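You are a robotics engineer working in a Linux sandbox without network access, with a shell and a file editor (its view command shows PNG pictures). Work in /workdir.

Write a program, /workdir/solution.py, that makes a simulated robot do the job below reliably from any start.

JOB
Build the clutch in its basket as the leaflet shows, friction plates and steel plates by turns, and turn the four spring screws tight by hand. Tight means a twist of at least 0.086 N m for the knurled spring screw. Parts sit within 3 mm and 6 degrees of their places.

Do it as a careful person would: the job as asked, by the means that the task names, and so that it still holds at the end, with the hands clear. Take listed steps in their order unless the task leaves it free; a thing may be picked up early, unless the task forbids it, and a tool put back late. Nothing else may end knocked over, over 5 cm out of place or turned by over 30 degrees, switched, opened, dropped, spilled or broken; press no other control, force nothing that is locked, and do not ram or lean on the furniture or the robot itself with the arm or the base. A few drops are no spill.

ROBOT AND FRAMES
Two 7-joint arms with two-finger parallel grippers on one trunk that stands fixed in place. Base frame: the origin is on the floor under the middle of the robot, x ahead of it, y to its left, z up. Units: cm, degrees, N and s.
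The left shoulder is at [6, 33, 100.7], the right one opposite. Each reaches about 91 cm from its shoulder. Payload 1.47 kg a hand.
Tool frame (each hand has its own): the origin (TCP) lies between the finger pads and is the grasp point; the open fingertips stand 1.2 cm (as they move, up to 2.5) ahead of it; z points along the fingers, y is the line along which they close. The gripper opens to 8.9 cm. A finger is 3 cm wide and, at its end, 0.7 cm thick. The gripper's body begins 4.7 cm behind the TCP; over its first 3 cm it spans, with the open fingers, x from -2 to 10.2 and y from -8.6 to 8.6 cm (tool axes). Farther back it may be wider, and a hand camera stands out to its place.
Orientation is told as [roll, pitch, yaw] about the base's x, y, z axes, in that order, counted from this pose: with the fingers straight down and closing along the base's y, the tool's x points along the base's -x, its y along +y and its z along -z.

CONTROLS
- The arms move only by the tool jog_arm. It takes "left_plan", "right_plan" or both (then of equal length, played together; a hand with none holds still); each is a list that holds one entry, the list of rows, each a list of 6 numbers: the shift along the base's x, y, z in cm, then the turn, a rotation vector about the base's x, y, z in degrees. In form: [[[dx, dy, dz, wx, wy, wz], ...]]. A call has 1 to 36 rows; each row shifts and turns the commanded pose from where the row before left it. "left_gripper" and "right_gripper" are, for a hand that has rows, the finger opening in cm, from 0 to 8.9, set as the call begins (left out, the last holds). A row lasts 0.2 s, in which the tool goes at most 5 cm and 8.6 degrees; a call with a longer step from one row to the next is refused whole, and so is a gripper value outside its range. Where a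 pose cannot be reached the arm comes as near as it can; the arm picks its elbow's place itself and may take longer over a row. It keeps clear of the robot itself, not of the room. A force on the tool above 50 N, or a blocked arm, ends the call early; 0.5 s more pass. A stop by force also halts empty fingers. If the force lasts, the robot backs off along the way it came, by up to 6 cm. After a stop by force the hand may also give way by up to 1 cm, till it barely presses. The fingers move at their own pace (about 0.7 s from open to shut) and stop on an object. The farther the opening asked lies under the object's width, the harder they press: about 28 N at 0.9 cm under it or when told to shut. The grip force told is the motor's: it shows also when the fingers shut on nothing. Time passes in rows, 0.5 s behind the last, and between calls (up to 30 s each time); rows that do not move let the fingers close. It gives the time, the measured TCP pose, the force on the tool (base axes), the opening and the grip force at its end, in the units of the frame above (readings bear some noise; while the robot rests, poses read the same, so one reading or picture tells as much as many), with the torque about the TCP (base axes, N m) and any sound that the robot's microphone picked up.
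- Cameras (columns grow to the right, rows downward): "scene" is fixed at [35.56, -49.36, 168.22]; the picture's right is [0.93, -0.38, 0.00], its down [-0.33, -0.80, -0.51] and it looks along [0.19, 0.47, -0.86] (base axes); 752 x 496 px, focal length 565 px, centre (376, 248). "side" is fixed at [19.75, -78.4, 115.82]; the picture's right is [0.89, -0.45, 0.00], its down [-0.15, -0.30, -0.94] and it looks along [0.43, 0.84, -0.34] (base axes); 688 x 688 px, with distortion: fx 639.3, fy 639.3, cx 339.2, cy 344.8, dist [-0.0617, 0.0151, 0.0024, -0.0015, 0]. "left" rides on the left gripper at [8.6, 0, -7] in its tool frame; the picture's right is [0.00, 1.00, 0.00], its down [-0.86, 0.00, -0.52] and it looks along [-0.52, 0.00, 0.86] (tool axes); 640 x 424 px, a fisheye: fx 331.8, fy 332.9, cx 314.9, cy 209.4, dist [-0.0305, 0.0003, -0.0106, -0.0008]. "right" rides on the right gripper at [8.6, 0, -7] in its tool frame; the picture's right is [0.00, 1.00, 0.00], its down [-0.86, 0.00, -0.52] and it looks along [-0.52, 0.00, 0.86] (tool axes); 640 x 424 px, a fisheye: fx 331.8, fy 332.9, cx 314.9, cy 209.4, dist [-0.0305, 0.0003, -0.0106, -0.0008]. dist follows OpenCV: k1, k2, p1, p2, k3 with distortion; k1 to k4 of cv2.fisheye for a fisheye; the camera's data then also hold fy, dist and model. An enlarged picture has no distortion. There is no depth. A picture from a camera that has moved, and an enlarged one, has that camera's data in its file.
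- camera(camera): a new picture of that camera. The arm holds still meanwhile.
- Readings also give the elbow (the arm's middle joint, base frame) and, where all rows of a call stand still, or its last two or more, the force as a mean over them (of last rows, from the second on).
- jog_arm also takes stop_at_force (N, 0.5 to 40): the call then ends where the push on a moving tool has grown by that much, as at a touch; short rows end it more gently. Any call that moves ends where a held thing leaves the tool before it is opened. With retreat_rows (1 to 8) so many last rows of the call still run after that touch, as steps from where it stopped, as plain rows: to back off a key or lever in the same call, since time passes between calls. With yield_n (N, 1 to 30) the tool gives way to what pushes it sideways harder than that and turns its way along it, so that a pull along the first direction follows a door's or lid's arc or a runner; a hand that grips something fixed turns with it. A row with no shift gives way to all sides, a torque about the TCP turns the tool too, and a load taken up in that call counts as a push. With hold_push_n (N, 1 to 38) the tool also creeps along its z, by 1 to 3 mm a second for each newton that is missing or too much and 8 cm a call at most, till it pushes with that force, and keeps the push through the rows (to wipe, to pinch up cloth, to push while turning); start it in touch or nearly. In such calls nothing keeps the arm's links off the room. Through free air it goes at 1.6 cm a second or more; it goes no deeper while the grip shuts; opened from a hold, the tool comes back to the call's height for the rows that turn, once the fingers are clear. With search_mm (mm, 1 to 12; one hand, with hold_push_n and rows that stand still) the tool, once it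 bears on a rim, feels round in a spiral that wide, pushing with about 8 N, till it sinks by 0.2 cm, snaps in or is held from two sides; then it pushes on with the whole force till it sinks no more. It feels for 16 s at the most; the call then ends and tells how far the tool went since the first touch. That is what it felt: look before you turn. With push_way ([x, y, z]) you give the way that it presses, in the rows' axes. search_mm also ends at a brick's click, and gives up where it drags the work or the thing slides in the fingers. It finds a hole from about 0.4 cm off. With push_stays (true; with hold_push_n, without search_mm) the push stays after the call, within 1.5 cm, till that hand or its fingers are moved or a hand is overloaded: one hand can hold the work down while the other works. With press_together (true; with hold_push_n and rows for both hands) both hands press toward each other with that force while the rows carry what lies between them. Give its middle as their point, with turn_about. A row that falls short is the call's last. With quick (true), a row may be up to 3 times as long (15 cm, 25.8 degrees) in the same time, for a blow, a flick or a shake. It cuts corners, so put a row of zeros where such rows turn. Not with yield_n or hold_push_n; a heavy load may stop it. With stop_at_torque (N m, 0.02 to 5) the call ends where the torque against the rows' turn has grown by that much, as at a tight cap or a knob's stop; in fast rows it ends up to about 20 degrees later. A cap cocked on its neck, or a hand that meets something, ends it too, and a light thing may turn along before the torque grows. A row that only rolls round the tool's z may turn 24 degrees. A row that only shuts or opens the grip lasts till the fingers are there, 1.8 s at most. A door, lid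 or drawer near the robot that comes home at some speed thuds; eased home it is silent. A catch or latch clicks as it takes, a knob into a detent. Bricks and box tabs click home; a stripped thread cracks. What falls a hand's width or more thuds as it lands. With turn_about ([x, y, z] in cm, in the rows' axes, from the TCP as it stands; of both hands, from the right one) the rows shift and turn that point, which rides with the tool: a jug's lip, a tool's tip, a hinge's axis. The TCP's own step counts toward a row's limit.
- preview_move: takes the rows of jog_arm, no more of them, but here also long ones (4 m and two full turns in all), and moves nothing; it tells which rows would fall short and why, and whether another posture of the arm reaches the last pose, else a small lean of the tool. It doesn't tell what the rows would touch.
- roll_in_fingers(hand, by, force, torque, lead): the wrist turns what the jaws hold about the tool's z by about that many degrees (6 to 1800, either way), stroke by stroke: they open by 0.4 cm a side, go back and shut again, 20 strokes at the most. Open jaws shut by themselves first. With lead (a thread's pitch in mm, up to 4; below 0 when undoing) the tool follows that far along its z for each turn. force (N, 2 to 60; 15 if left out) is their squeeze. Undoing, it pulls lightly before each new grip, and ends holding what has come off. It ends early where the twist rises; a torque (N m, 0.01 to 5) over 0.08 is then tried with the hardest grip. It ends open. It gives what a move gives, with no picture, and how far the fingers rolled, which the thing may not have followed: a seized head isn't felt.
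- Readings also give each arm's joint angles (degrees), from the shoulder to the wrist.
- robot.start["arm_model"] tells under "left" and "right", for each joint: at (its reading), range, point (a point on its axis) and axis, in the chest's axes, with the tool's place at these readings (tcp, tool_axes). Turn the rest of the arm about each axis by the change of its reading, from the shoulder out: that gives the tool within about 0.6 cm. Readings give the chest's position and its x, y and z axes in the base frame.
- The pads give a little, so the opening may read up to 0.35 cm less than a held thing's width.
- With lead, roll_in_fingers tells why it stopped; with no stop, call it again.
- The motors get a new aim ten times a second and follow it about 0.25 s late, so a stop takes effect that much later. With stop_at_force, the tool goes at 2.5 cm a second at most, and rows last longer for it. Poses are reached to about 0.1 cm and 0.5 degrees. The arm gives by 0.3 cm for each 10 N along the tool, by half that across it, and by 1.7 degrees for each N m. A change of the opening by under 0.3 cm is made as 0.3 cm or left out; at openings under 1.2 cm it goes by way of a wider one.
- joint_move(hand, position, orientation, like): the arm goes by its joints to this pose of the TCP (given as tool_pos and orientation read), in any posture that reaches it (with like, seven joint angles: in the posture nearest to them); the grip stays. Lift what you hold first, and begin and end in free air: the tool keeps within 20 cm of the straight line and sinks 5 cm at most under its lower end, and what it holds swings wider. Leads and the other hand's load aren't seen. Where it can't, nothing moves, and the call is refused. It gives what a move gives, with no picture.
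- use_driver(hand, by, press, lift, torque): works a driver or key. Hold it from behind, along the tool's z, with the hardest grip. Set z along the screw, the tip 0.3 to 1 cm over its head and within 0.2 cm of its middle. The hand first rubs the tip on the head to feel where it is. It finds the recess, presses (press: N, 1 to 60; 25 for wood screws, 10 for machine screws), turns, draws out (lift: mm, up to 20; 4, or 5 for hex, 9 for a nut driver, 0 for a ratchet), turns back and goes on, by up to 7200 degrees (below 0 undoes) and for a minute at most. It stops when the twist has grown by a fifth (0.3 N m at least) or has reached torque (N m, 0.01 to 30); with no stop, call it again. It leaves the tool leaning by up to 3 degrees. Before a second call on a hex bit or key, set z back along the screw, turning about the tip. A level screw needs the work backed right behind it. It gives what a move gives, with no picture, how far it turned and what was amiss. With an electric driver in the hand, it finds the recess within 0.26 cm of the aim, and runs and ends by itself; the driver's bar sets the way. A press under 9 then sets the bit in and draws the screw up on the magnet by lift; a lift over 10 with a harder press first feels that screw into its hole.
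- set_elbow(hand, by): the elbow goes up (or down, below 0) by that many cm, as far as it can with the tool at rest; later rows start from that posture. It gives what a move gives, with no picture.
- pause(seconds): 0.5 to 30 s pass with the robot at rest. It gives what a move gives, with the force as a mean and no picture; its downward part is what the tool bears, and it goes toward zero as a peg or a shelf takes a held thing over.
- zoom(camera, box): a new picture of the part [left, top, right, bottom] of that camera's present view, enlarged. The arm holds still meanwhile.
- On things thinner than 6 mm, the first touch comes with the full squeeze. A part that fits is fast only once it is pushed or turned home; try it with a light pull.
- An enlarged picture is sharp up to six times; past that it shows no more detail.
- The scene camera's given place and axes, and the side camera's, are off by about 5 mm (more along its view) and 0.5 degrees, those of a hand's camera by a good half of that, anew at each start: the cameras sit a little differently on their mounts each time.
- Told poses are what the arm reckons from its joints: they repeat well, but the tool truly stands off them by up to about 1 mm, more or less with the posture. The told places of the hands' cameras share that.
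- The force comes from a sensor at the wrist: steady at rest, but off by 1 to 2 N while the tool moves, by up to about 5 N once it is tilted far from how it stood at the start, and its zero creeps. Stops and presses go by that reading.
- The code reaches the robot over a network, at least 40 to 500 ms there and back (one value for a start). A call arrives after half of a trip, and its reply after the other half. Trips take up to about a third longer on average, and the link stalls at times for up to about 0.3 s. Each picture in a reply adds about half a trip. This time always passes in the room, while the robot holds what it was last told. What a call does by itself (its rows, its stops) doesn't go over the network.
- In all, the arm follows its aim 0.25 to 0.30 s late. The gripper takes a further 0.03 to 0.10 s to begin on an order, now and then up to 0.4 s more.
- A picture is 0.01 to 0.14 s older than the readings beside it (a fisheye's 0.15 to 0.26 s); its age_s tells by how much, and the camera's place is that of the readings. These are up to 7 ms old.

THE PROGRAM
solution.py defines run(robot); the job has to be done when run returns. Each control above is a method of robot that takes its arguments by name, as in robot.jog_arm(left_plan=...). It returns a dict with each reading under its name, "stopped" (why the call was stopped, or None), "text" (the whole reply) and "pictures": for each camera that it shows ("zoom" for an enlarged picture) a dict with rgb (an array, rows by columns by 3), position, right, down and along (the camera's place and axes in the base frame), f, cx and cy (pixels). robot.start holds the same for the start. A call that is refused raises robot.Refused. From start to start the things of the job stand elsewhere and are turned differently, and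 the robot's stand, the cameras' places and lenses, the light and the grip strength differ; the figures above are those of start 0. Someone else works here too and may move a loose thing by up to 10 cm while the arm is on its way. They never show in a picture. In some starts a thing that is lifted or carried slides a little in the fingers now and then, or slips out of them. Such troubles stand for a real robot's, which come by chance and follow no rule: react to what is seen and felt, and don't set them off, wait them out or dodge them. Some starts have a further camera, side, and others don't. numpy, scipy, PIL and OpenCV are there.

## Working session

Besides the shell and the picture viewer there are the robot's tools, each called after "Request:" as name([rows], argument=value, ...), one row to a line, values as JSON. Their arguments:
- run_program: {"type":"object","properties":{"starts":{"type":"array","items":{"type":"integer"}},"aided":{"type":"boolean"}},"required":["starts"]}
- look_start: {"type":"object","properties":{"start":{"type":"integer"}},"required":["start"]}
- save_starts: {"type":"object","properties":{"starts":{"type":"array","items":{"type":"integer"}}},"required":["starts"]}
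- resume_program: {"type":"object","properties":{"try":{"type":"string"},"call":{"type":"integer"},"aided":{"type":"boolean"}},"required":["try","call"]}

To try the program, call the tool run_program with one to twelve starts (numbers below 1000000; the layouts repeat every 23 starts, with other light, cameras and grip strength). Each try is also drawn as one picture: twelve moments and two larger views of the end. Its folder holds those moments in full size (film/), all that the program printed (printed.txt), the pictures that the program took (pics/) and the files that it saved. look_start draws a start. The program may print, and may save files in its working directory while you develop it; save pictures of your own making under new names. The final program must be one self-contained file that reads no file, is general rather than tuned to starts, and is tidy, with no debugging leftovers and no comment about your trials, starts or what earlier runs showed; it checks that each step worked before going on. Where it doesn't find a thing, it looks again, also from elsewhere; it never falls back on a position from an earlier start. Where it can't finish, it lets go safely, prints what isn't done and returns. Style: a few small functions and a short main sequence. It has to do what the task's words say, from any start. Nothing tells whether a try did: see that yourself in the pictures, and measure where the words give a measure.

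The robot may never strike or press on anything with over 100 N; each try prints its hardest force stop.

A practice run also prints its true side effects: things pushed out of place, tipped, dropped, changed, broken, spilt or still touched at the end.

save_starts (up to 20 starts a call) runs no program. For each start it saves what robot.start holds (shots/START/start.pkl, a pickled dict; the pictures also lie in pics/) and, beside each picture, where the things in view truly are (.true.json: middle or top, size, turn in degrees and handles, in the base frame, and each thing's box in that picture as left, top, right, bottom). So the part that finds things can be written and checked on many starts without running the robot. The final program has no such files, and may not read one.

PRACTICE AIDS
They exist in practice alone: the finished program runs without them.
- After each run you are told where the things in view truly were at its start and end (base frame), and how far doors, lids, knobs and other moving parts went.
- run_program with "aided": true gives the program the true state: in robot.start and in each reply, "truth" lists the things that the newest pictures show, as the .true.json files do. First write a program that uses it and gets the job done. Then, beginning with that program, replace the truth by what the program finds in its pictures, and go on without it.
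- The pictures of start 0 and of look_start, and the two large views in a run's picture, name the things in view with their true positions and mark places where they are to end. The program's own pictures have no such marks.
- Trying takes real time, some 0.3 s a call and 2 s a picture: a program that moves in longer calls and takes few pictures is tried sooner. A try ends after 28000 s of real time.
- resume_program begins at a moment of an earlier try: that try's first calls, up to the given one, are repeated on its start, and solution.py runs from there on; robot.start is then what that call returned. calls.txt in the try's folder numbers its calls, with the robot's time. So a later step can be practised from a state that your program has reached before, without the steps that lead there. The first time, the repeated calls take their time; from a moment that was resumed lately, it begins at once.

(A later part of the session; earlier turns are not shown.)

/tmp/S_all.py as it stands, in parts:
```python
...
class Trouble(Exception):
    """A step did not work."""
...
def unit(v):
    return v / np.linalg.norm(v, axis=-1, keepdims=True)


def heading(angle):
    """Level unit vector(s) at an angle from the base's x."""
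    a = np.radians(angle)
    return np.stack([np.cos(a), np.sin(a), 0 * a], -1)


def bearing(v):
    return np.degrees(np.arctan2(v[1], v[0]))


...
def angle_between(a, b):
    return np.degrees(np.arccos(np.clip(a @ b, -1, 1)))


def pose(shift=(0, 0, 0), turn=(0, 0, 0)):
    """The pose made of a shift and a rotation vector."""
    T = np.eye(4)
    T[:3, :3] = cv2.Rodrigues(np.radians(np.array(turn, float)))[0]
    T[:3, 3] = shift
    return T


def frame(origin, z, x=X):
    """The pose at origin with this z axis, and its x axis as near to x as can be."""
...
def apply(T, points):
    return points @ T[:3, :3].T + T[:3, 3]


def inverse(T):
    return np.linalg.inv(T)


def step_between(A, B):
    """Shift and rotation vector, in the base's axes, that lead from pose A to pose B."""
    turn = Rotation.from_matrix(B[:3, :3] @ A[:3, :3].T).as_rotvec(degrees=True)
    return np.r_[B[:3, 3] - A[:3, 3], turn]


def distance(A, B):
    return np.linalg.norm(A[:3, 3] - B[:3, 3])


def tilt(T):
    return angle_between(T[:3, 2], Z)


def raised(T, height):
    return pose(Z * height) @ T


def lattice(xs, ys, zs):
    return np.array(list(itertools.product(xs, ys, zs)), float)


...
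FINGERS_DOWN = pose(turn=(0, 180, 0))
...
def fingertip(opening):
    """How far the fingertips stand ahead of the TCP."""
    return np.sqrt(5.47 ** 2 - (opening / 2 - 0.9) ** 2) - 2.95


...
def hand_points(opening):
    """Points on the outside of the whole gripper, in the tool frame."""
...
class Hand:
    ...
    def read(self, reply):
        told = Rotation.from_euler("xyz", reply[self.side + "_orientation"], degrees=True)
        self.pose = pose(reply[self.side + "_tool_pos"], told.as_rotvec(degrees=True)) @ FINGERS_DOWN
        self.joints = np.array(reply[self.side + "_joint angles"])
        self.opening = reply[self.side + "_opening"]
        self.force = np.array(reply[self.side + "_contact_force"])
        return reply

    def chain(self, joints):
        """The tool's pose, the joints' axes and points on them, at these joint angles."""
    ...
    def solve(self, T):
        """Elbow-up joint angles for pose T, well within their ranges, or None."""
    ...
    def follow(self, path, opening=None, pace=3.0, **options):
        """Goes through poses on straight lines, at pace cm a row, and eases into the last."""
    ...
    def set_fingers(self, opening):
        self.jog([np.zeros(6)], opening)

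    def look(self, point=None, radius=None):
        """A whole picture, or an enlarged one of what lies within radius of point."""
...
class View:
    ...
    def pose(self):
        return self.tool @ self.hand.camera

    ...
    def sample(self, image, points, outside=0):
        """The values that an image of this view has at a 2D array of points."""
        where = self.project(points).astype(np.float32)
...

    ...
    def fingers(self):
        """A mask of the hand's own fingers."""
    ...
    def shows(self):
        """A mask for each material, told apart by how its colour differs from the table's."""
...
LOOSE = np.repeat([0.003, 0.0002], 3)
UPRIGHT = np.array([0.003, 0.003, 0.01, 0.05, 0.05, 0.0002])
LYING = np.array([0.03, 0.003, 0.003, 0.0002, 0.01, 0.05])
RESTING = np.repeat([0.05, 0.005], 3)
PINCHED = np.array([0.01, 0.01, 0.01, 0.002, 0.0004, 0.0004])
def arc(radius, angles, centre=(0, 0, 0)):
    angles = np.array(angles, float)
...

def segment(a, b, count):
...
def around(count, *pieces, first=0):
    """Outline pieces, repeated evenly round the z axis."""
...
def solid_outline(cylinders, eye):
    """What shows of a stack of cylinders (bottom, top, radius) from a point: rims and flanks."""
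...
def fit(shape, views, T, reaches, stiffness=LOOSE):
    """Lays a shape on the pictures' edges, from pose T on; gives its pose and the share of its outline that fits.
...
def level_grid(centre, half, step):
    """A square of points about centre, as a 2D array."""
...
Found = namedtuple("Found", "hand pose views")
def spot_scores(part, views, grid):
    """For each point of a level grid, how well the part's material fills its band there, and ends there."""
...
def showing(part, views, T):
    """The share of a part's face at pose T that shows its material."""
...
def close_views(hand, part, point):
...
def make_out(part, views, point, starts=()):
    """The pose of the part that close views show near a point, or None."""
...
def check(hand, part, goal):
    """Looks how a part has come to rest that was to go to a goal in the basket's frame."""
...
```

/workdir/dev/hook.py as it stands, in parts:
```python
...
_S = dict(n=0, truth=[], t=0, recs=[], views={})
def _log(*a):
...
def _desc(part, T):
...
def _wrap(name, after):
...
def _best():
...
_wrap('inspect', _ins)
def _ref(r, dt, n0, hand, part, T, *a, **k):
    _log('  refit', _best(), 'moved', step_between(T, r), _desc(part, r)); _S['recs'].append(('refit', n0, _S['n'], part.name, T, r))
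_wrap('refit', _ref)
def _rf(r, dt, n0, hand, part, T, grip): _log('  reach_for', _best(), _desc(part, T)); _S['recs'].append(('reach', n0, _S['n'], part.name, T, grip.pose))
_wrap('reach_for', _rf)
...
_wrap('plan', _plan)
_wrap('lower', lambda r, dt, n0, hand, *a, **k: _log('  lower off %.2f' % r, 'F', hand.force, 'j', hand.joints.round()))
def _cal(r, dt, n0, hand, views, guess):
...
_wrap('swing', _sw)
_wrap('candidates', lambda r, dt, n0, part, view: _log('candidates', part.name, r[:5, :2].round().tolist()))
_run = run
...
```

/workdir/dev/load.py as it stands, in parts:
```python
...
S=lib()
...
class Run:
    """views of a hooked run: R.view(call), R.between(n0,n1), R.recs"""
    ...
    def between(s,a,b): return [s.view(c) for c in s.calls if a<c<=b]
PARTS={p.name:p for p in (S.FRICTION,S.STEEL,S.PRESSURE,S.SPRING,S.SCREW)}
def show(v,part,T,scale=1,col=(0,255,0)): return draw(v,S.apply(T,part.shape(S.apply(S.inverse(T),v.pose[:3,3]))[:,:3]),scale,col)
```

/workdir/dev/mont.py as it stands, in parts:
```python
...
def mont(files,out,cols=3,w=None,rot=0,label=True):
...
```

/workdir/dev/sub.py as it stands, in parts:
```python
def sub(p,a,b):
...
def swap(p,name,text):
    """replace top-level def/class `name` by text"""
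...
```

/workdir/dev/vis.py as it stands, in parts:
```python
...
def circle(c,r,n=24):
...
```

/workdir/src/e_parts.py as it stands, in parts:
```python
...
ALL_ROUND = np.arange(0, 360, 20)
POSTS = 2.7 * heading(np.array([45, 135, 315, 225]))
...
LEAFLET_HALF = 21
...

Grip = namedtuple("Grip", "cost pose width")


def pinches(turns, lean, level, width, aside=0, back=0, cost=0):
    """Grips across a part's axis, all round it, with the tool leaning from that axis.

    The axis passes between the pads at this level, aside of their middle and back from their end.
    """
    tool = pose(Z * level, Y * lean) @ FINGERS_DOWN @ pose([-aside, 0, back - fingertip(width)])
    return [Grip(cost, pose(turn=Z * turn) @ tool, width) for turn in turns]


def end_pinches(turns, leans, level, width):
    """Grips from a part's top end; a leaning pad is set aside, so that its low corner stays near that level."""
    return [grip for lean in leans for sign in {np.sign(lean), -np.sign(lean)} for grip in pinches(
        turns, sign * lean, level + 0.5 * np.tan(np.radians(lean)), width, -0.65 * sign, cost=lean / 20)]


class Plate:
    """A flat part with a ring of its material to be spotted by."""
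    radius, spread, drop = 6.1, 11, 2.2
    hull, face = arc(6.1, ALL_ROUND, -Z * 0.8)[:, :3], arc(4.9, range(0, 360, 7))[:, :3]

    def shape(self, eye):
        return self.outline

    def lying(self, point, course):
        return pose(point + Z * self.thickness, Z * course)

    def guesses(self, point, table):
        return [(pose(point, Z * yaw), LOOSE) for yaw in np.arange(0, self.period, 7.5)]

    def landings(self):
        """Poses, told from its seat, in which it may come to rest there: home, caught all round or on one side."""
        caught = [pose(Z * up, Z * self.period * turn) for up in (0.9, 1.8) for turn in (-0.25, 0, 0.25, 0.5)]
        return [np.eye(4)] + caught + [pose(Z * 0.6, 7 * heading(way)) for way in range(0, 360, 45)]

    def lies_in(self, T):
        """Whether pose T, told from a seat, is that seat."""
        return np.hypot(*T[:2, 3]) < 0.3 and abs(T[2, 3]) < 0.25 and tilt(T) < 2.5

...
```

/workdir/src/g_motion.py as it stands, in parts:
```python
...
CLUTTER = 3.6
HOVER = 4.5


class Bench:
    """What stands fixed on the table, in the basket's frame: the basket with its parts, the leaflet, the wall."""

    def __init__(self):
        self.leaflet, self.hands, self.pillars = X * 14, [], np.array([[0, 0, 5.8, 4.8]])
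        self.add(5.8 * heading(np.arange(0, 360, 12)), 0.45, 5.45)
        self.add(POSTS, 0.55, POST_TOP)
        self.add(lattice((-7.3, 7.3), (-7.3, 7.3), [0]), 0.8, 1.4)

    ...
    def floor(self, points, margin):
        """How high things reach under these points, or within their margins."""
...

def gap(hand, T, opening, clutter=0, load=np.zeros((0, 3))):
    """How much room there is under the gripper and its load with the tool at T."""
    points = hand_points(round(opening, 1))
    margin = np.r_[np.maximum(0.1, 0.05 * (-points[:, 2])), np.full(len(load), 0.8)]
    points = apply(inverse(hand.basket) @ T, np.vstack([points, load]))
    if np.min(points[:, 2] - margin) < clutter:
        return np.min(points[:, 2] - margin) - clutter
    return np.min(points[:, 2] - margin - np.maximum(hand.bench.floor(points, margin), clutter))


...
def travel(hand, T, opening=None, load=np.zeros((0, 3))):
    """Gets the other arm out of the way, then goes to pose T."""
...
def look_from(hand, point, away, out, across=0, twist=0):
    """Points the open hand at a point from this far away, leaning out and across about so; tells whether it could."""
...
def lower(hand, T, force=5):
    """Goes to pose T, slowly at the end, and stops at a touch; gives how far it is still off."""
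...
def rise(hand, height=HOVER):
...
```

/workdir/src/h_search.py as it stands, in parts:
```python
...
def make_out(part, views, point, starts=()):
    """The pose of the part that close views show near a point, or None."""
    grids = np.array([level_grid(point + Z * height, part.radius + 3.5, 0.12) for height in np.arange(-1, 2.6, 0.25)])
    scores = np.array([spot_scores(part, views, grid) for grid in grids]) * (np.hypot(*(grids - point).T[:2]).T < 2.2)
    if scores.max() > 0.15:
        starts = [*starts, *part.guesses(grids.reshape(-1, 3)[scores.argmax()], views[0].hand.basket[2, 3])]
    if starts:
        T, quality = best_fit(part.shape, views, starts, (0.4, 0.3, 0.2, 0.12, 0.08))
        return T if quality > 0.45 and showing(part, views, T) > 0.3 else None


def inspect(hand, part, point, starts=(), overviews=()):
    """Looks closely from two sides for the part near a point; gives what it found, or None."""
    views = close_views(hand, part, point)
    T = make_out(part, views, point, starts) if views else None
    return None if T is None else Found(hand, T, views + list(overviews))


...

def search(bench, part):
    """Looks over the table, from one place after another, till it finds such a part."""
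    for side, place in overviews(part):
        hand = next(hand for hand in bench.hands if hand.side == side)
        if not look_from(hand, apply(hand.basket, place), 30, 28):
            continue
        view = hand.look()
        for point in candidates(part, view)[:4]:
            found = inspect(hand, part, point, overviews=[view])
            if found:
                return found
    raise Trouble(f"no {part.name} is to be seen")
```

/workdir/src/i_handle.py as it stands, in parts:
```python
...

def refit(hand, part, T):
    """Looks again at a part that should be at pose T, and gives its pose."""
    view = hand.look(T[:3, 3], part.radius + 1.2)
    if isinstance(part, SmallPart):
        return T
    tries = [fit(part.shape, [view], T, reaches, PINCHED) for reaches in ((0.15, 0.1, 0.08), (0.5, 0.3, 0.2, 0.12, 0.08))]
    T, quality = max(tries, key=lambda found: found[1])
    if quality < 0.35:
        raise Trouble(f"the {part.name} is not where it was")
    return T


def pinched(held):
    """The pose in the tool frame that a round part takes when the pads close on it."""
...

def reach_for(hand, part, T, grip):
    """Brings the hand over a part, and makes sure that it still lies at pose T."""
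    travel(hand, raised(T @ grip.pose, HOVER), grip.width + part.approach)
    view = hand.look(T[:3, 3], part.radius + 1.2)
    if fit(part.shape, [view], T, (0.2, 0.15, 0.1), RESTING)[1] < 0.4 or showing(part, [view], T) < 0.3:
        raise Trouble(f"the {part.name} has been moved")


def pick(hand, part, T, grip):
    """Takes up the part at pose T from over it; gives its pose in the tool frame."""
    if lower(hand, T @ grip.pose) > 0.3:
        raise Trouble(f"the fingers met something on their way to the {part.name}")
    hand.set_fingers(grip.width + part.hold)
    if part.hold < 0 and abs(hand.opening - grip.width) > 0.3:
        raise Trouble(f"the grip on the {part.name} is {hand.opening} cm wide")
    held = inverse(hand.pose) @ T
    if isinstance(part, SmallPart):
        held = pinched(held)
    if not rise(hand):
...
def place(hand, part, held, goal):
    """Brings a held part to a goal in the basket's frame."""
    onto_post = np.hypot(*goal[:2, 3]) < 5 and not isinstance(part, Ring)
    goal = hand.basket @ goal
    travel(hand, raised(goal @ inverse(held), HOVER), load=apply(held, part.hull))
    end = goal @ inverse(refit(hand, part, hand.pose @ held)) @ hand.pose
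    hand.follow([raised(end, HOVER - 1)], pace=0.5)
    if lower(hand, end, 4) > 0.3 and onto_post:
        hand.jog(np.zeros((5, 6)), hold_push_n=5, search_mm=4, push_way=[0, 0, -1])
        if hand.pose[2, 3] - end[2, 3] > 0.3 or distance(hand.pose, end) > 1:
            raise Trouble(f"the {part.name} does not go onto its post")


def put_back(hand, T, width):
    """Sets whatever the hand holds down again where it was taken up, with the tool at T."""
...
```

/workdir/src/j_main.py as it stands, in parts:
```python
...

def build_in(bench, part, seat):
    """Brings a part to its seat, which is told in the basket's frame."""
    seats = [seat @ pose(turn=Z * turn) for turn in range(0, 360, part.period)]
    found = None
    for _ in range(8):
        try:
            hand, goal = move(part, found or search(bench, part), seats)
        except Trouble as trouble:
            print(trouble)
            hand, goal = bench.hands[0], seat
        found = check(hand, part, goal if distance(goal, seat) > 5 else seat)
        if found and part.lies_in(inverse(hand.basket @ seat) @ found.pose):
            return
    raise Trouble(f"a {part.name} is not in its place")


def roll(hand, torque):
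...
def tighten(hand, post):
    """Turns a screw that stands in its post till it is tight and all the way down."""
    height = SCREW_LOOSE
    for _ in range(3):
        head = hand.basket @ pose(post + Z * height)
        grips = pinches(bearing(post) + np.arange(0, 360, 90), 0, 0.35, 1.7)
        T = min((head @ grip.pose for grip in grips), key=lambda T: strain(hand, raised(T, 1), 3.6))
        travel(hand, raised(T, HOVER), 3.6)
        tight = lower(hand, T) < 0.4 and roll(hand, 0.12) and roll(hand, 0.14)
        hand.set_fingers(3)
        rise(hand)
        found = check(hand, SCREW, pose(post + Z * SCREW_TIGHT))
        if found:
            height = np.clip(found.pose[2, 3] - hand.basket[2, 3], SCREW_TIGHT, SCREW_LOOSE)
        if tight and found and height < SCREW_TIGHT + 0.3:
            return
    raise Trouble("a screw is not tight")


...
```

```bash
cd /workdir && cp -r src keep/src_022
python - <<'E'
import sys; sys.path.insert(0,'dev')
from sub import *
s=open('src/e_parts.py').read()
head=s[:s.index('Grip = namedtuple')]
open('src/e_parts.py','w').write(head+'''Grip = namedtuple("Grip", "cost pose width")
ROUGH = 4


def pinches(lean, level, width, aside=0, back=0, cost=0, about=np.eye(4)):
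    """The two grips, camera to either side, across a part's axis, with the tool leaning from it toward the part's x.

    The axis passes between the pads at this level, aside of their middle and back from their end.
    """
    tool = about @ pose(Z * level, Y * lean) @ FINGERS_DOWN @ pose([-aside, 0, back - fingertip(width)])
    return [Grip(cost, tool @ pose(turn=Z * roll), width) for roll in (0, 180)]


def end_pinches(leans, level, width, turn=0):
    """Grips from a part's top end; a leaning pad is set aside, so that its low corner stays near that level."""
    return [grip for lean in leans for grip in pinches(
        lean, level + 0.5 * np.tan(np.radians(lean)), width, -0.65 * np.sign(lean), 0, lean / 20, pose(turn=Z * turn))]


def rough_pinches(level, width, about=np.eye(4)):
    """Grips on a lying part that only serve to move it: with any part of the pads, leaning either way."""
    return [grip for lean, aside, back in lattice((-42, -28, -14, 0, 14, 28, 42), (-1, 0, 1), (0.15, 0.45))
            for grip in pinches(lean, 0, width, aside, back, ROUGH + abs(lean) / 30 + abs(aside) / 2 + 3 * (0.45 - back),
                                pose(Z * level, Y * 90) @ about)]


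class Part:
    """A kind of part. It looks the same after a turn by its period."""

    @cached_property
    def symmetries(self):
        return [pose(turn=Z * turn) for turn in range(0, 360, self.period)]


class Plate(Part):
    """A flat part with a band of its material to be spotted by."""
    radius, spread, drop = 6.1, 11, 2.2
    hull, face = arc(6.1, ALL_ROUND, -Z * 0.8)[:, :3], arc(4.9, range(0, 360, 7))[:, :3]

    def shape(self, eye):
        return self.outline

    def lying(self, point, course):
        return pose(point + Z * self.thickness, Z * course)

    def guesses(self, point, ground):
        return [(pose(point, Z * yaw), LOOSE) for yaw in np.arange(0, self.period, 7.5)]

    def landings(self):
        """Poses, told from its seat, in which it may come to rest there: home, caught all round or on one side."""
        caught = [pose(Z * up, Z * self.period * turn) for up in (0.9, 1.8) for turn in (-0.25, 0, 0.25, 0.5)]
        return [np.eye(4)] + caught + [pose(Z * 0.6, 7 * heading(way)) for way in range(0, 360, 45)]

    def lies_in(self, T):
        """Whether pose T, told from a seat, is that seat."""
        return np.hypot(*T[:2, 3]) < 0.3 and abs(T[2, 3]) < 0.25 and tilt(T) < 2.5


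class Ring(Plate):
    """A plate that is held from inside, by spreading the fingers."""
    approach, hold, release = -1.0, 0.4, -0.4
    band, covers = (4.45, 5.35), (3.75, 6.3)

    def grips(self, height):
        depth = min(height - 0.05, self.thickness + 0.25)
        return [grip for lean in (0, 7, 13) for turn, width in self.holds for grip in pinches(
            lean, -depth - lean / 100, width, cost=lean / 7, about=pose(turn=Z * turn))]


class FrictionPlate(Ring):
    name, material, side, period, thickness = "friction plate", "lining", "left", 45, 0.3
    holds = [(turn, 6.72) for turn in range(0, 45, 5)]
    outline = around(
        8, arc(4.33, np.arange(0, 45, 9)), arc(5.45, (12, 19, 26, 33)), segment([6.04, -0.4, 0], [6.04, 0.4, 0], 2),
        segment([5.6, 0.59, 0], [5.9, 0.59, 0], 3), segment([5.6, -0.59, 0], [5.9, -0.59, 0], 3))


class SteelPlate(Ring):
    name, material, side, period, thickness = "steel plate", "steel", "right", 30, 0.13
    holds = [(0, 6.56), (15, 6.5)]
    outline = around(
        12, arc(5.45, (0, 7.5, 15, 22.5)), arc(4.34, (10, 15, 20)), segment([3.99, -0.15, 0], [3.99, 0.15, 0], 2),
        segment([4.08, 0.3, 0], [4.24, 0.3, 0], 2), segment([4.08, -0.3, 0], [4.24, -0.3, 0], 2))


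class PressurePlate(Plate):
    name, material, side, period, thickness = "pressure plate", "red", "left", 90, 0.75
    approach, hold, release = 1.4, -1.0, 0.35
    band, covers = (4.3, 5.35), (0, 6)
    outline = around(4, arc(5.44, np.arange(0, 90, 5)), arc(0.6, ALL_ROUND, [2.7, 0, 0.05]),
                     arc(0.9, (0, 18, 36, 54, 72), Z * 1.3), first=45)

    def grips(self, height):
        return end_pinches((0, 12, 22), 0.45, 2.2, 45)


class SmallPart(Part):
    """A round part that may stand or lie."""
    radius, spread, drop, period = 1.7, 22, 0.6, 10
    approach, hold, release = 1.0, -1.0, 0.8
    side, band, covers = "right", (0, 0.9), (0, 1)
    hull = lattice((-1, 1), (-1, 1), (-1.5, 1.1))

    def shape(self, eye):
        return solid_outline(self.cylinders, eye)

    def landings(self):
        leaning = [pose(self.foot, 13 * heading(way)) @ pose(-self.foot) for way in range(0, 360, 60)]
        return [pose(Z * up) for up in (0, -0.6, 0.6)] + leaning

    def lying(self, point, course):
        """The pose in which it lies on the ground at this point; its x is up."""
        return frame(point + Z * self.lying_height, heading(course) - Z * self.lying_slope, Z)


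class Spring(SmallPart):
    name, material = "spring", "dark"
    cylinders = [(-1.05, 1.05, 0.88), (1.04, 1.05, 0.68)]
    face, foot = np.vstack([arc(0.78, ALL_ROUND, Z * height)[:, :3] for height in (-0.8, 1)]), -Z
    lying_height, lying_slope = 0.88, 0
    symmetries = [pose(turn=X * flip) @ pose(turn=Z * turn) for flip in (0, 180) for turn in range(0, 360, 10)]

    def guesses(self, point, ground):
        return ([(pose(middle), UPRIGHT) for middle in (ground + Z * 1.1, point)]
                + [(self.lying(ground, course), LYING) for course in range(-90, 90, 20)])

    def grips(self, height):
        return (end_pinches((0, 12, 22, 35), 0.25, 1.75) + pinches(90, 0.2, 1.75, -1.5, 0.55, 1)
                + rough_pinches(0, 1.75) + rough_pinches(0, 2.2, pose(turn=Z * 90)))

    def lies_in(self, T):
        return np.hypot(*T[:2, 3]) < 0.4 and abs(T[2, 3]) < 0.8 and abs(T[2, 2]) > 0.95


class Screw(SmallPart):
    name, material = "screw", "gold"
    cylinders = [(-1.5, 0, 0.27), (0, 0.175, 0.975), (0.175, 1.15, 0.85), (1.14, 1.15, 0.31)]
    lying_height, lying_slope = 0.97, 0.14
    face, foot = np.vstack([arc(0.7, ALL_ROUND, Z * height)[:, :3] for height in (0.3, 0.7)]), -Z * 1.55

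    def guesses(self, point, ground):
        return ([(pose(point - Z * down), UPRIGHT) for down in (0.3, 0.7, 1.1)]
                + [(frame(ground + Z * 1.15, -Z), UPRIGHT)]
                + [(self.lying(ground - 0.5 * heading(course), course), LYING) for course in range(0, 360, 15)])

    def grips(self, height):
        """By the head, clear of the flange, which would cock it; or roughly, by the flange, the ends or the shank."""
        grips = end_pinches((0, 12, 22, 35, 45), 0.35, 1.68) + pinches(90, 0.42, 1.68, -1.5, 0.45, 1)
        for lean in (98, 115, 130):
            grips += pinches(lean, 0.35 + 0.53 * np.tan(np.radians(lean - 90)), 1.68, -1.5, 0.7, lean / 40)
        for lean in (98, 115, 130, 145):
            grips += pinches(lean, -0.65, 0.56, 1.0, 0.2, ROUGH + 1)
        ends = [grip for side in (90, -90) for grip in rough_pinches(-0.2, 2.7, pose(turn=Z * side))]
        return grips + ends + rough_pinches(0.2, 1.9)

    def lies_in(self, T):
        tip = apply(T, self.foot) - self.foot
        return np.hypot(*tip[:2]) < 0.35 and tip[2] < 0.3 and tilt(T) < 25


FRICTION, STEEL, PRESSURE, SPRING, SCREW = FrictionPlate(), SteelPlate(), PressurePlate(), Spring(), Screw()


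''')
sub('e','''        return (end_pinches((0, 12, 22, 35), 0.25, 1.75) + pinches(90, 0.2, 1.75, -1.5, 0.55, 1)
                + rough_pinches(0, 1.75) + rough_pinches(0, 2.2, pose(turn=Z * 90)))''','''        return (end_pinches((0, 12, 22, 35), 0.25, 1.75) + pinches(90, 0.2, 1.75, -1.5, 0.55, 1)
                + rough_pinches(0, 1.75, (0,)) + rough_pinches(0, 2.2, (90,)))''')
sub('e','''        ends = [grip for side in (90, -90) for grip in rough_pinches(-0.2, 2.7, pose(turn=Z * side))]
        return grips + ends + rough_pinches(0.2, 1.9)''','''        return grips + rough_pinches(0.2, 1.9, (0,)) + rough_pinches(-0.2, 2.7, (90,))''')
swap('e','rough_pinches','''
def rough_pinches(level, width, turn):
    """Grips that only serve to move a lying part, turned so about the upright: with any part of the pads, at any lean."""
    about = pose(Z * level, Y * 90) @ pose(turn=Z * turn)
    return [grip for lean, aside, back in lattice((-42, -28, -14, 0, 14, 28, 42), (-1, 0, 1), (0.15, 0.45)) for grip in pinches(
        lean, 0, width, aside, back, ROUGH + abs(lean) / 30 + abs(aside) / 2 + 3 * (0.45 - back), about)]
''')
s=open('src/e_parts.py').read().replace(', (0,))',', 0)').replace(', (90,))',', 90)');open('src/e_parts.py','w').write(s)

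# ---- motion
sub('g','HOVER = 4.5\n','HOVER = 4.5\nLINK = 7.5\nNO_LOAD = np.zeros((0, 3))\nDETOURS = sorted(lattice((0, -15, 15), (0, -3, -7, -12, -20, -30), (0, 20, 40)), key=np.linalg.norm)\n')
sub('g','''        self.leaflet, self.hands, self.pillars = X * 14, [], np.array([[0, 0, 5.8, 4.8]])
''','''        self.hands, self.failed, self.built = [], [], []
        self.leaflet, self.pillars = X * 14, np.array([[0, 0, 5.8, 4.8]])
''')
swap('g','strain','''
def arm_gap(hand, joint_points):
    """How much room there is round the forearm: to the bench, and to the other arm where that is parked."""
    forearm = np.linspace(joint_points[3], joint_points[5], 5)
    points = apply(inverse(hand.basket), forearm)
    across = (forearm * [1, -1, 1] - hand.shoulder) @ heading(-65 * np.sign(hand.shoulder[1]))
    return min(np.min(points[:, 2] - np.maximum(hand.bench.floor(points, LINK), CLUTTER)), across.min() - LINK) - LINK


def strain(hand, T, opening, clutter=0):
    """How awkward pose T is for the arm; infinite where it is out of reach or would touch something."""
    stretch = hand.stretch(T)
    joints = hand.solve(T) if stretch < 64 and gap(hand, T, opening, clutter) >= 0 else None
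    if joints is None or arm_gap(hand, hand.chain(joints)[2]) < 0:
        return np.inf
    return (joints[6] / 150) ** 2 + (joints[4] / 120) ** 2 + max(0, stretch - 58) / 5


def route(hand, goal, opening, load):
    """Tool poses on a way to these joint angles, joint by joint, with the least detour that keeps clear."""
    best, change = (np.inf, None), goal - hand.joints
    for turn, lift, fold in DETOURS:
        detour = np.array([turn, lift, 0, fold, 0, 0, 0])
        count = int(max(abs(change[3:]).max() / 6.5, np.max(abs(change[:3]) + 4 * abs(detour[:3])) / 3)) + 3
        way = [hand.chain(hand.joints + change * s + detour * min(1, 4 * s, 4 - 4 * s)) for s in np.linspace(0, 1, count)[1:-1]]
        gaps = [min(gap(hand, T, opening, CLUTTER, load), arm_gap(hand, points), 0) for T, _, points in way]
        cost = np.linalg.norm(detour) / 20 - sum(gaps)
        best = min(best, (cost, [T for T, _, _ in way], min(gaps)), key=lambda option: option[0])
        if best[0] <= np.linalg.norm(detour) / 20:
            break
    if best[2] < -3:
        raise Trouble("the arm finds no clear way")
    return best[1]
''')
swap('g','swing','''
def swing(hand, T, opening=None, load=NO_LOAD):
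    """Takes the tool to pose T through free air."""
    goal = hand.solve(T)
    if goal is None:
        raise Trouble("a pose is out of reach")
    if not hand.follow(route(hand, goal, max(hand.opening, opening or 0), load) + [T], opening, pace=4.8):
        raise Trouble("the arm was stopped on its way")
    if abs(hand.joints[2]) > 20:
        hand.read(hand.robot.set_elbow(hand=hand.side, by=15))
    if abs(step_between(hand.pose, T) / np.repeat([0.3, 1], 3)).max() > 1:
        hand.follow([T])
    if distance(hand.pose, T) > 1:
        raise Trouble("the arm fell short")
''')
s=open('src/g_motion.py').read().replace('load=np.zeros((0, 3))','load=NO_LOAD');open('src/g_motion.py','w').write(s)

# ---- search
swap('h','candidates','''
def on_bench(hand, points):
    """The places on the bench that lie under these points."""
    told = apply(inverse(hand.basket), points.reshape(-1, 3))
    near = abs(told[:, :2]).max(1) < 8.5
    told[:, 2] = 0
    told[near, 2] = np.minimum(hand.bench.floor(told[near], 0), 5.5)
    return apply(hand.basket, told).reshape(points.shape)


def candidates(part, view):
    """The places in an overview where such a part seems to lie loose, the likeliest first; those on the base last."""
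    hand = view.hand
    grid = on_bench(hand, level_grid(hand.basket[:3, 3], 66, 0.25)) + Z * 1.4
    score = ndimage.gaussian_filter(spot_scores(part, [view], grid), 1)
    peaks = (score == ndimage.maximum_filter(score, 9)) & (score > 0.22)
    points = apply(inverse(hand.basket), grid[peaks])
    behind, beside, _ = (points - hand.bench.leaflet).T
    loose = ((behind < 0) | (abs(beside) > LEAFLET_HALF)) & (behind < 19)
    loose &= np.hypot(*(grid[peaks] - view.pose[:3, 3]).T[:2]) < 40
    on_base = abs(points[:, :2]).max(1) < 8.5
    return grid[peaks][loose & ~on_base][np.argsort(-score[peaks][loose & ~on_base])]
''')
sub('h','*part.guesses(grids.reshape(-1, 3)[scores.argmax()], views[0].hand.basket[2, 3])]','*part.guesses(middle, on_bench(views[0].hand, middle))]')
sub('h','''    if scores.max() > 0.15:
''','''    if scores.max() > 0.15:
        middle = grids.reshape(-1, 3)[scores.argmax()]
''')
swap('h','inspect','''
def inspect(hand, part, point, starts=()):
    """Looks closely from two sides for the part near a point; gives what it found, or None."""
    views = close_views(hand, part, point)
    T = make_out(part, views, point, starts) if views else None
    return None if T is None else Found(hand, T, views + [hand.look()])
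''')
swap('h','overviews','''
def overview(hand, x=10, y=24):
    """A picture from high over a place, told from the basket, on the hand's own side; None where it can't get there."""
    place = apply(hand.basket, np.array([x, y * np.sign(hand.shoulder[1]), 0]))
    return hand.look() if look_from(hand, place, 30, 28) else None
''')
swap('h','search','''
def search(bench, part):
    """Looks over the table from one place after another, first where such parts belong, and yields those it finds."""
    for hand in sorted(bench.hands, key=lambda hand: hand.side != part.side):
        tried = []
        for x, y in ((10, 24), (24, 32), (-2, 4), (4, 42)):
            view = overview(hand, x, y)
            for point in candidates(part, view)[:6] if view else ():
                if all(np.linalg.norm(point - other) > 2 for other in tried):
                    tried.append(point)
                    found = inspect(hand, part, point)
                    if found:
                        yield found
''')

# ---- handling
s=open('src/i_handle.py').read()
tail=s[s.index('def refit('):]
open('src/i_handle.py','w').write('''# ---------------------------------------------------------------- choosing a grip

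Plan = namedtuple("Plan", "cost hand pose grip goal")
NO_PLAN = Plan(np.inf, None, None, None, None)
EASY = 6


def cheapest(plans):
    return min(plans, key=lambda plan: plan.cost, default=NO_PLAN)


def room_in(clear, step):
    """For each place of a grid, how far it is from the edge of the clear places; below zero outside them."""
    clear = ndimage.binary_closing(clear, iterations=2)
    return step * (ndimage.distance_transform_edt(clear) - ndimage.distance_transform_edt(~clear))


def surroundings(part, found):
    """Maps of the room round a part: between all things, and over the flat ones."""
    grid = level_grid(found.pose[:3, 3] * [1, 1, 0] + Z * found.hand.basket[2, 3], 15, 0.15)
    out = np.hypot(*level_grid(0, 15, 0.15).T[:2])
    known = (out >= part.covers[0]) & (out < part.covers[1])
    known |= abs(apply(inverse(found.hand.basket), grid)[..., :2]).max(-1) < 8.8

    def seen(material, height):
        return np.max([view.sample(view.shows[material], grid + Z * height) for view in found.views], axis=0) > 0.5

    return (room_in(known | seen("table", 0.7) & seen("table", 1.4), 0.15),
            room_in(known | seen("table", 2) | seen("flat", 2), 0.15))


def crowding(found, rooms, T, opening):
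    """How near the low parts of the gripper at pose T come to the things round a part."""
    points = apply(T, hand_points(round(opening, 1)))
    height = points[:, 2] - found.hand.basket[2, 3]
    x, y = np.clip((points - found.pose[:3, 3]).T[:2] / 0.15 + 100.5, 0, 200).astype(int)
    room = np.where(height < 2.3, rooms[0][x, y], rooms[1][x, y])
    return np.max(np.clip(0.45 - room, 0, 1) * np.select([height < 1.6, height < CLUTTER], [12, 5]))


def awkwardness(hand, T, opening):
    """The strain at pose T and over it, and more where something went wrong near that pose before."""
    cost = strain(hand, T, opening)
    if cost < np.inf:
        cost = max(cost, strain(hand, raised(T, HOVER), opening))
    return cost + sum(3 * np.exp(-np.linalg.norm(step_between(T, other) / np.repeat([4, 25], 3))) for other in hand.bench.failed)


def letting_go(hand, part, grip, goals):
    """The cheapest of the goals at which a part in this grip can be let go: its cost, and the part's pose then."""
    best, opening = (np.inf, None), grip.width + part.release
    for cost, goal in goals:
        T = hand.basket @ goal @ grip.pose
        if cost < best[0] and T[2, 2] < 0.2 and hand.stretch(T) < 64 and gap(hand, raised(T, part.drop), opening) >= 0:
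            drop = next(drop for drop in np.linspace(0, part.drop, 16) if gap(hand, raised(T, drop), opening) >= 0)
            cost += drop + awkwardness(hand, raised(T, drop), opening)
            best = min(best, (cost, raised(goal, drop)), key=lambda option: option[0])
    return best


def plan(part, found, goals, roughest=np.inf):
    """The cheapest way for the hand that found a part to take it to one of the goals."""
    hand, rooms, options, best = found.hand, surroundings(part, found), [], NO_PLAN
    grips = [grip for grip in part.grips(found.pose[2, 3] - hand.basket[2, 3]) if grip.cost < roughest]
    for (number, grip), T in itertools.product(enumerate(grips), found.pose @ part.symmetries):
        tool, opening = T @ grip.pose, grip.width + part.approach
        if tool[2, 2] < -0.55 and hand.stretch(tool) < 64 and gap(hand, raised(tool, 0.1), opening) >= 0:
            options.append((grip.cost + crowding(found, rooms, tool, max(opening, grip.width)), number, T))
    ending = lru_cache(None)(lambda number: letting_go(hand, part, grips[number], goals))
    for cost, number, T in sorted(options, key=lambda option: option[0]):
        grip = grips[number]
        if cost < best.cost:
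            cost += awkwardness(hand, raised(T @ grip.pose, 0.1), grip.width + part.approach)
        if cost < best.cost:
            best = cheapest([best, Plan(cost + ending(number)[0], hand, T, grip, ending(number)[1])])
    return best


def free_goals(hand, part):
    """Places on the bare table, in easy reach, to lay a part on; a small one points its top away from the arm."""
    view = overview(hand)
    if view is None:
        return []
    grid = level_grid(hand.basket[:3, 3] + Z * 0.7, 60, 0.4)
    room = room_in(view.sample(view.shows["table"], grid) > 0.5, 0.4) - part.radius
    score = np.minimum(room, 3.5) - abs(np.hypot(*(grid - hand.shoulder).T[:2]).T - 56) / 8
    goals, top = [], score.max()
    for _ in range(2):
        place = grid.reshape(-1, 3)[score.argmax()] - Z * 0.7
        if room.flat[score.argmax()] > 1:
            course = bearing(place - hand.shoulder)
            goals += [(abs(turn) / 120 + top - score.max(), inverse(hand.basket) @ part.lying(place, course + turn))
                      for turn in range(-180, 180, 30)]
        score[np.hypot(*(grid - place).T[:2]).T < 10] = -99
    return goals


def plans(part, found, seat):
    """Yields ways to a part's seat for one hand, then the other; then ways to a handier place, which cost more."""
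    seats = [(0, T) for T in seat @ part.symmetries]
    yield plan(part, found, seats, ROUGH)
    other = next(hand for hand in found.hand.bench.hands if hand is not found.hand)
    also = other.stretch(frame(found.pose[:3, 3], -Z)) < 64 and inspect(other, part, found.pose[:3, 3], [(found.pose, LOOSE)])
    if also:
        yield plan(part, also, seats, ROUGH)
    for each in filter(None, (found, also)):
        yield plan(part, each, free_goals(each.hand, part))


def choose(part, finds, seat):
    """The first easy way to bring on one of the parts that are found, or else the cheapest."""
    best = NO_PLAN
    for found in finds:
        for option in plans(part, found, seat):
            best = cheapest([best, option])
            if best.cost < EASY:
                return best
        if best.cost < EASY + ROUGH:
            break
    if best is NO_PLAN:
        raise Trouble(f"no {part.name} is to be seen where it can be gripped")
    return best


# ---------------------------------------------------------------- picking and placing

'''+tail)
swap('i','refit','''
def refit(hand, part, held):
    """Looks at a plate in the hand, which may have shifted there, and gives its pose in the tool frame."""
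    if isinstance(part, SmallPart):
        return held
    T = hand.pose @ held
    view = hand.look(T[:3, 3], part.radius + 1.2)
    tries = [fit(part.shape, [view], T, reaches, PINCHED) for reaches in ((0.15, 0.1, 0.08), (0.5, 0.3, 0.2, 0.12, 0.08))]
    T, quality = max(tries, key=lambda found: found[1])
    if quality < 0.5 or showing(part, [view], T) < 0.3:
        raise Trouble(f"the {part.name} is not in the hand as it should be")
    return inverse(hand.pose) @ T
''')
swap('i','reach_for','''
def reach_for(hand, part, T, grip):
    """Brings the hand over a part and makes sure that it still lies at pose T; gives the picture."""
    travel(hand, raised(T @ grip.pose, HOVER), grip.width + part.approach)
    view = hand.look(T[:3, 3], part.radius + 1.2)
    if fit(part.shape, [view], T, (0.2, 0.15, 0.1), RESTING)[1] < 0.4 or showing(part, [view], T) < 0.3:
        raise Trouble(f"the {part.name} has been moved")
    return view


def way_out(part, T, view):
    """The shift that draws a ring out from under the pressure plate, where that lies on its edge."""
    rim = arc(6.2, range(0, 360, 3))[:, :3]
    covered = view.sample(view.shows["red"], apply(T, rim)[None])[0] > 0.5
    if isinstance(part, Ring) and covered.any():
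        return -1.5 * unit(T[:3, :3] @ rim[covered].mean(0))
    return np.zeros(3)
''')
swap('i','pick','''
def pick(hand, part, T, grip, aside):
    """Takes up the part at pose T from over it, first a little aside; gives its pose in the tool frame."""
    if lower(hand, T @ grip.pose) > 0.3:
        raise Trouble(f"the fingers met something on their way to the {part.name}")
    hand.set_fingers(grip.width + part.hold)
    if part.hold < 0 and abs(hand.opening - grip.width) > 0.3:
        raise Trouble(f"the grip on the {part.name} is {hand.opening} cm wide")
    held = inverse(hand.pose) @ T
    path = [pose(shift) @ hand.pose for shift in (Z * 0.5, Z * 0.7 + aside, Z * HOVER + aside)]
    if not hand.follow(path, pace=0.8):
        raise Trouble(f"the {part.name} did not come up")
    return refit(hand, part, pinched(held) if isinstance(part, SmallPart) else held)
''')
sub('i','end = goal @ inverse(refit(hand, part, hand.pose @ held)) @ hand.pose','end = goal @ inverse(refit(hand, part, held))')
swap('i','move','''
def move(part, plan):
    """Carries out a plan. Where that fails, it puts the part back and notes the pose that failed."""
    _, hand, T, grip, goal = plan
    trying = T @ grip.pose
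    view = reach_for(hand, part, T, grip)
    try:
        held = pick(hand, part, T, grip, way_out(part, T, view))
        trying = hand.basket @ goal @ grip.pose
        place(hand, part, held, goal)
    except Trouble:
        hand.bench.failed.append(trying)
        put_back(hand, T @ grip.pose, grip.width)
        raise
    finally:
        hand.set_fingers(grip.width + part.release)
        rise(hand)
''')
swap('j','build_in','''
def build_in(bench, part, seat):
    """Brings a part to its seat, which is told in the basket's frame."""
    found, bench.failed = None, []
    for _ in range(10):
        try:
            plan = choose(part, [found] if found else search(bench, part), seat)
            move(part, plan)
            found = check(plan.hand, part, plan.goal if distance(plan.goal, seat) > 5 else seat)
        except Trouble as trouble:
            print(trouble)
            found = check(bench.hands[0], part, seat)
        if found and part.lies_in(inverse(found.hand.basket @ seat) @ found.pose):
            return
    raise Trouble(f"a {part.name} is not in its place")
''')
sub('j','''        grips = pinches(bearing(post) + np.arange(0, 360, 90), 0, 0.35, 1.7)
        T = min((head @ grip.pose for grip in grips), key=lambda T: strain(hand, raised(T, 1), 3.6))
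''','''        tools = [head @ pose(turn=Z * turn) @ pinches(0, 0.35, 1.7)[0].pose for turn in (45, 135, 225, 315)]
        T = min(tools, key=lambda T: strain(hand, raised(T, 1), 3.6))
''')
s=open('dev/hook.py').read()
a=s.index('def _ref(');b=s.index("_wrap('lower'")
s=s[:a]+'''def _ref(r, dt, n0, hand, part, held):
    if not isinstance(part, SmallPart): _log('  refit', _best(), 'moved', step_between(held, r), _desc(part, hand.pose @ r)); _S['recs'].append(('refit', n0, _S['n'], part.name, hand.pose @ held, hand.pose @ r))
_wrap('refit', _ref)
def _rf(r, dt, n0, hand, part, T, grip): _log('  reach_for', _best(), _desc(part, T), 'out', way_out(part, T, r)); _S['recs'].append(('reach', n0, _S['n'], part.name, T, grip.pose))
_wrap('reach_for', _rf)
_wrap('pick', lambda *a, **k: None); _wrap('place', lambda *a, **k: None); _wrap('put_back', lambda *a, **k: _log('put_back')); _wrap('choose', lambda *a, **k: None)
def _plan(r, dt, n0, part, found, goals, roughest=None):
    if r.hand is None: _log('plan', found.hand.side[0], 'none', 'direct' if roughest else 'relay', '%.1fs' % dt); return
    _log('plan', r.hand.side[0], 'total %.1f grip %.1f crowd %.1f w%.2f lean %.0f goal %s' % (r.cost, r.grip.cost, crowding(found, surroundings(part, found), r.pose @ r.grip.pose, max(r.grip.width, r.grip.width + part.approach)), r.grip.width, angle_between(r.grip.pose[:3, 2], -Z), r.goal[:3, 3]), '%.1fs' % dt)
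_wrap('plan', _plan)
_wrap('route', lambda r, dt, n0, hand, *a: dt > .5 and _log('  long route %.1fs' % dt, len(r)))
'''+s[b:]
open('dev/hook.py','w').write(s)
E
dev/build.sh dev/hook.py
cat > /tmp/t4.py <<'E'
import sys,time; sys.path.insert(0,'/workdir/dev')
from load import *
from mont import mont
ims=[]
for name,calls in (('022_start13',(39,113)),('022_start7',(62,)),('022_start19',(112,523)),('022_start2',(301,)),('022_start16',(388,)),('022_start20',(606,))):
    R=Run(name);ins=[r for r in R.recs if r[0]=='inspect' and r[5] is not None]
    for c in calls:
        r=min(ins,key=lambda r:abs(r[2]-c));p=PARTS[r[3]];vs=R.between(r[1]-9,r[2])[-3:];h=vs[-1].hand;vs=[v for v in vs if v.hand is h]
        f=S.Found(h,r[5],vs);seat=S.pose(S.POSTS[3]+S.Z*(8.5 if p is S.SCREW else 6.7)) if isinstance(p,S.SmallPart) else S.pose(S.Z*4)
        t=time.time();a=S.plan(p,f,[(0,T) for T in seat@p.symmetries],S.ROUGH);t1=time.time()-t
        place=h.shoulder*[1,1,0]+[56,0,74];goals=[(abs(tu)/120,S.inverse(h.basket)@p.lying(place,tu)) for tu in range(-180,180,30)]
        b=S.plan(p,f,goals);print(name,r[2],p.name,r[5][:3,3],'direct %.1f (%.1fs) relay %.1f (%.1fs)'%(a.cost,t1,b.cost,time.time()-t-t1),b.grip and '%.1f w%.2f'%(b.grip.cost,b.grip.width))
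        rooms=S.surroundings(p,f);im=np.dstack([(rooms[0]>0)*120+(rooms[0]>.45)*100,(rooms[1]>0)*150,(rooms[1]>0)*150]).astype('uint8');im=cv2.resize(im[30:171,30:171],None,fx=3,fy=3,interpolation=0)
        for pl,col in((a,(0,255,0)),(b,(255,255,0))):
            if pl.hand is None or (pl is b and a.cost<6): continue
            P=S.apply(pl.pose@pl.grip.pose,S.hand_points(round(max(pl.grip.width,pl.grip.width+p.approach),1)));P=P[P[:,2]<76.3]
            for x,y in (P-r[5][:3,3])[:,:2]/.15+70.5: cv2.circle(im,(int(3*y),int(3*x)),1,col,-1)
        ims+=[im,cv2.resize(show(vs[-1],p,r[5]),(423,423))]
mont(ims,'/tmp/v/a.png',4)
E
python /tmp/t4.py
```

```text
1208 solution.py
022_start13 39 friction plate [68.48 35.33 75.65] direct 1.6 (0.9s) relay 0.4 (0.5s) 0.0 w6.72
022_start13 113 friction plate [69.1  34.61 75.63] direct 5.2 (0.5s) relay 4.0 (0.4s) 0.0 w6.72
022_start7 63 steel plate [ 33.35 -28.22  75.48] direct 6.5 (0.2s) relay 5.6 (0.2s) 1.9 w6.56
022_start19 112 steel plate [ 48.55 -34.22  75.57] direct 1.8 (0.3s) relay 0.9 (0.2s) 0.0 w6.56
022_start19 523 screw [ 44.76 -16.66  75.  ] direct 14.3 (0.3s) relay 6.5 (0.4s) 5.0 w0.56
022_start2 301 spring [ 71.01 -10.79  74.84] direct inf (0.2s) relay 5.5 (0.5s) 4.9 w2.20
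022_start16 388 screw [73.72 -6.77 75.28] direct inf (0.2s) relay 6.4 (0.3s) 5.0 w0.56
022_start20 606 screw [50.57 -5.14 75.29] direct inf (0.2s) relay 6.3 (0.5s) 5.0 w0.56
```

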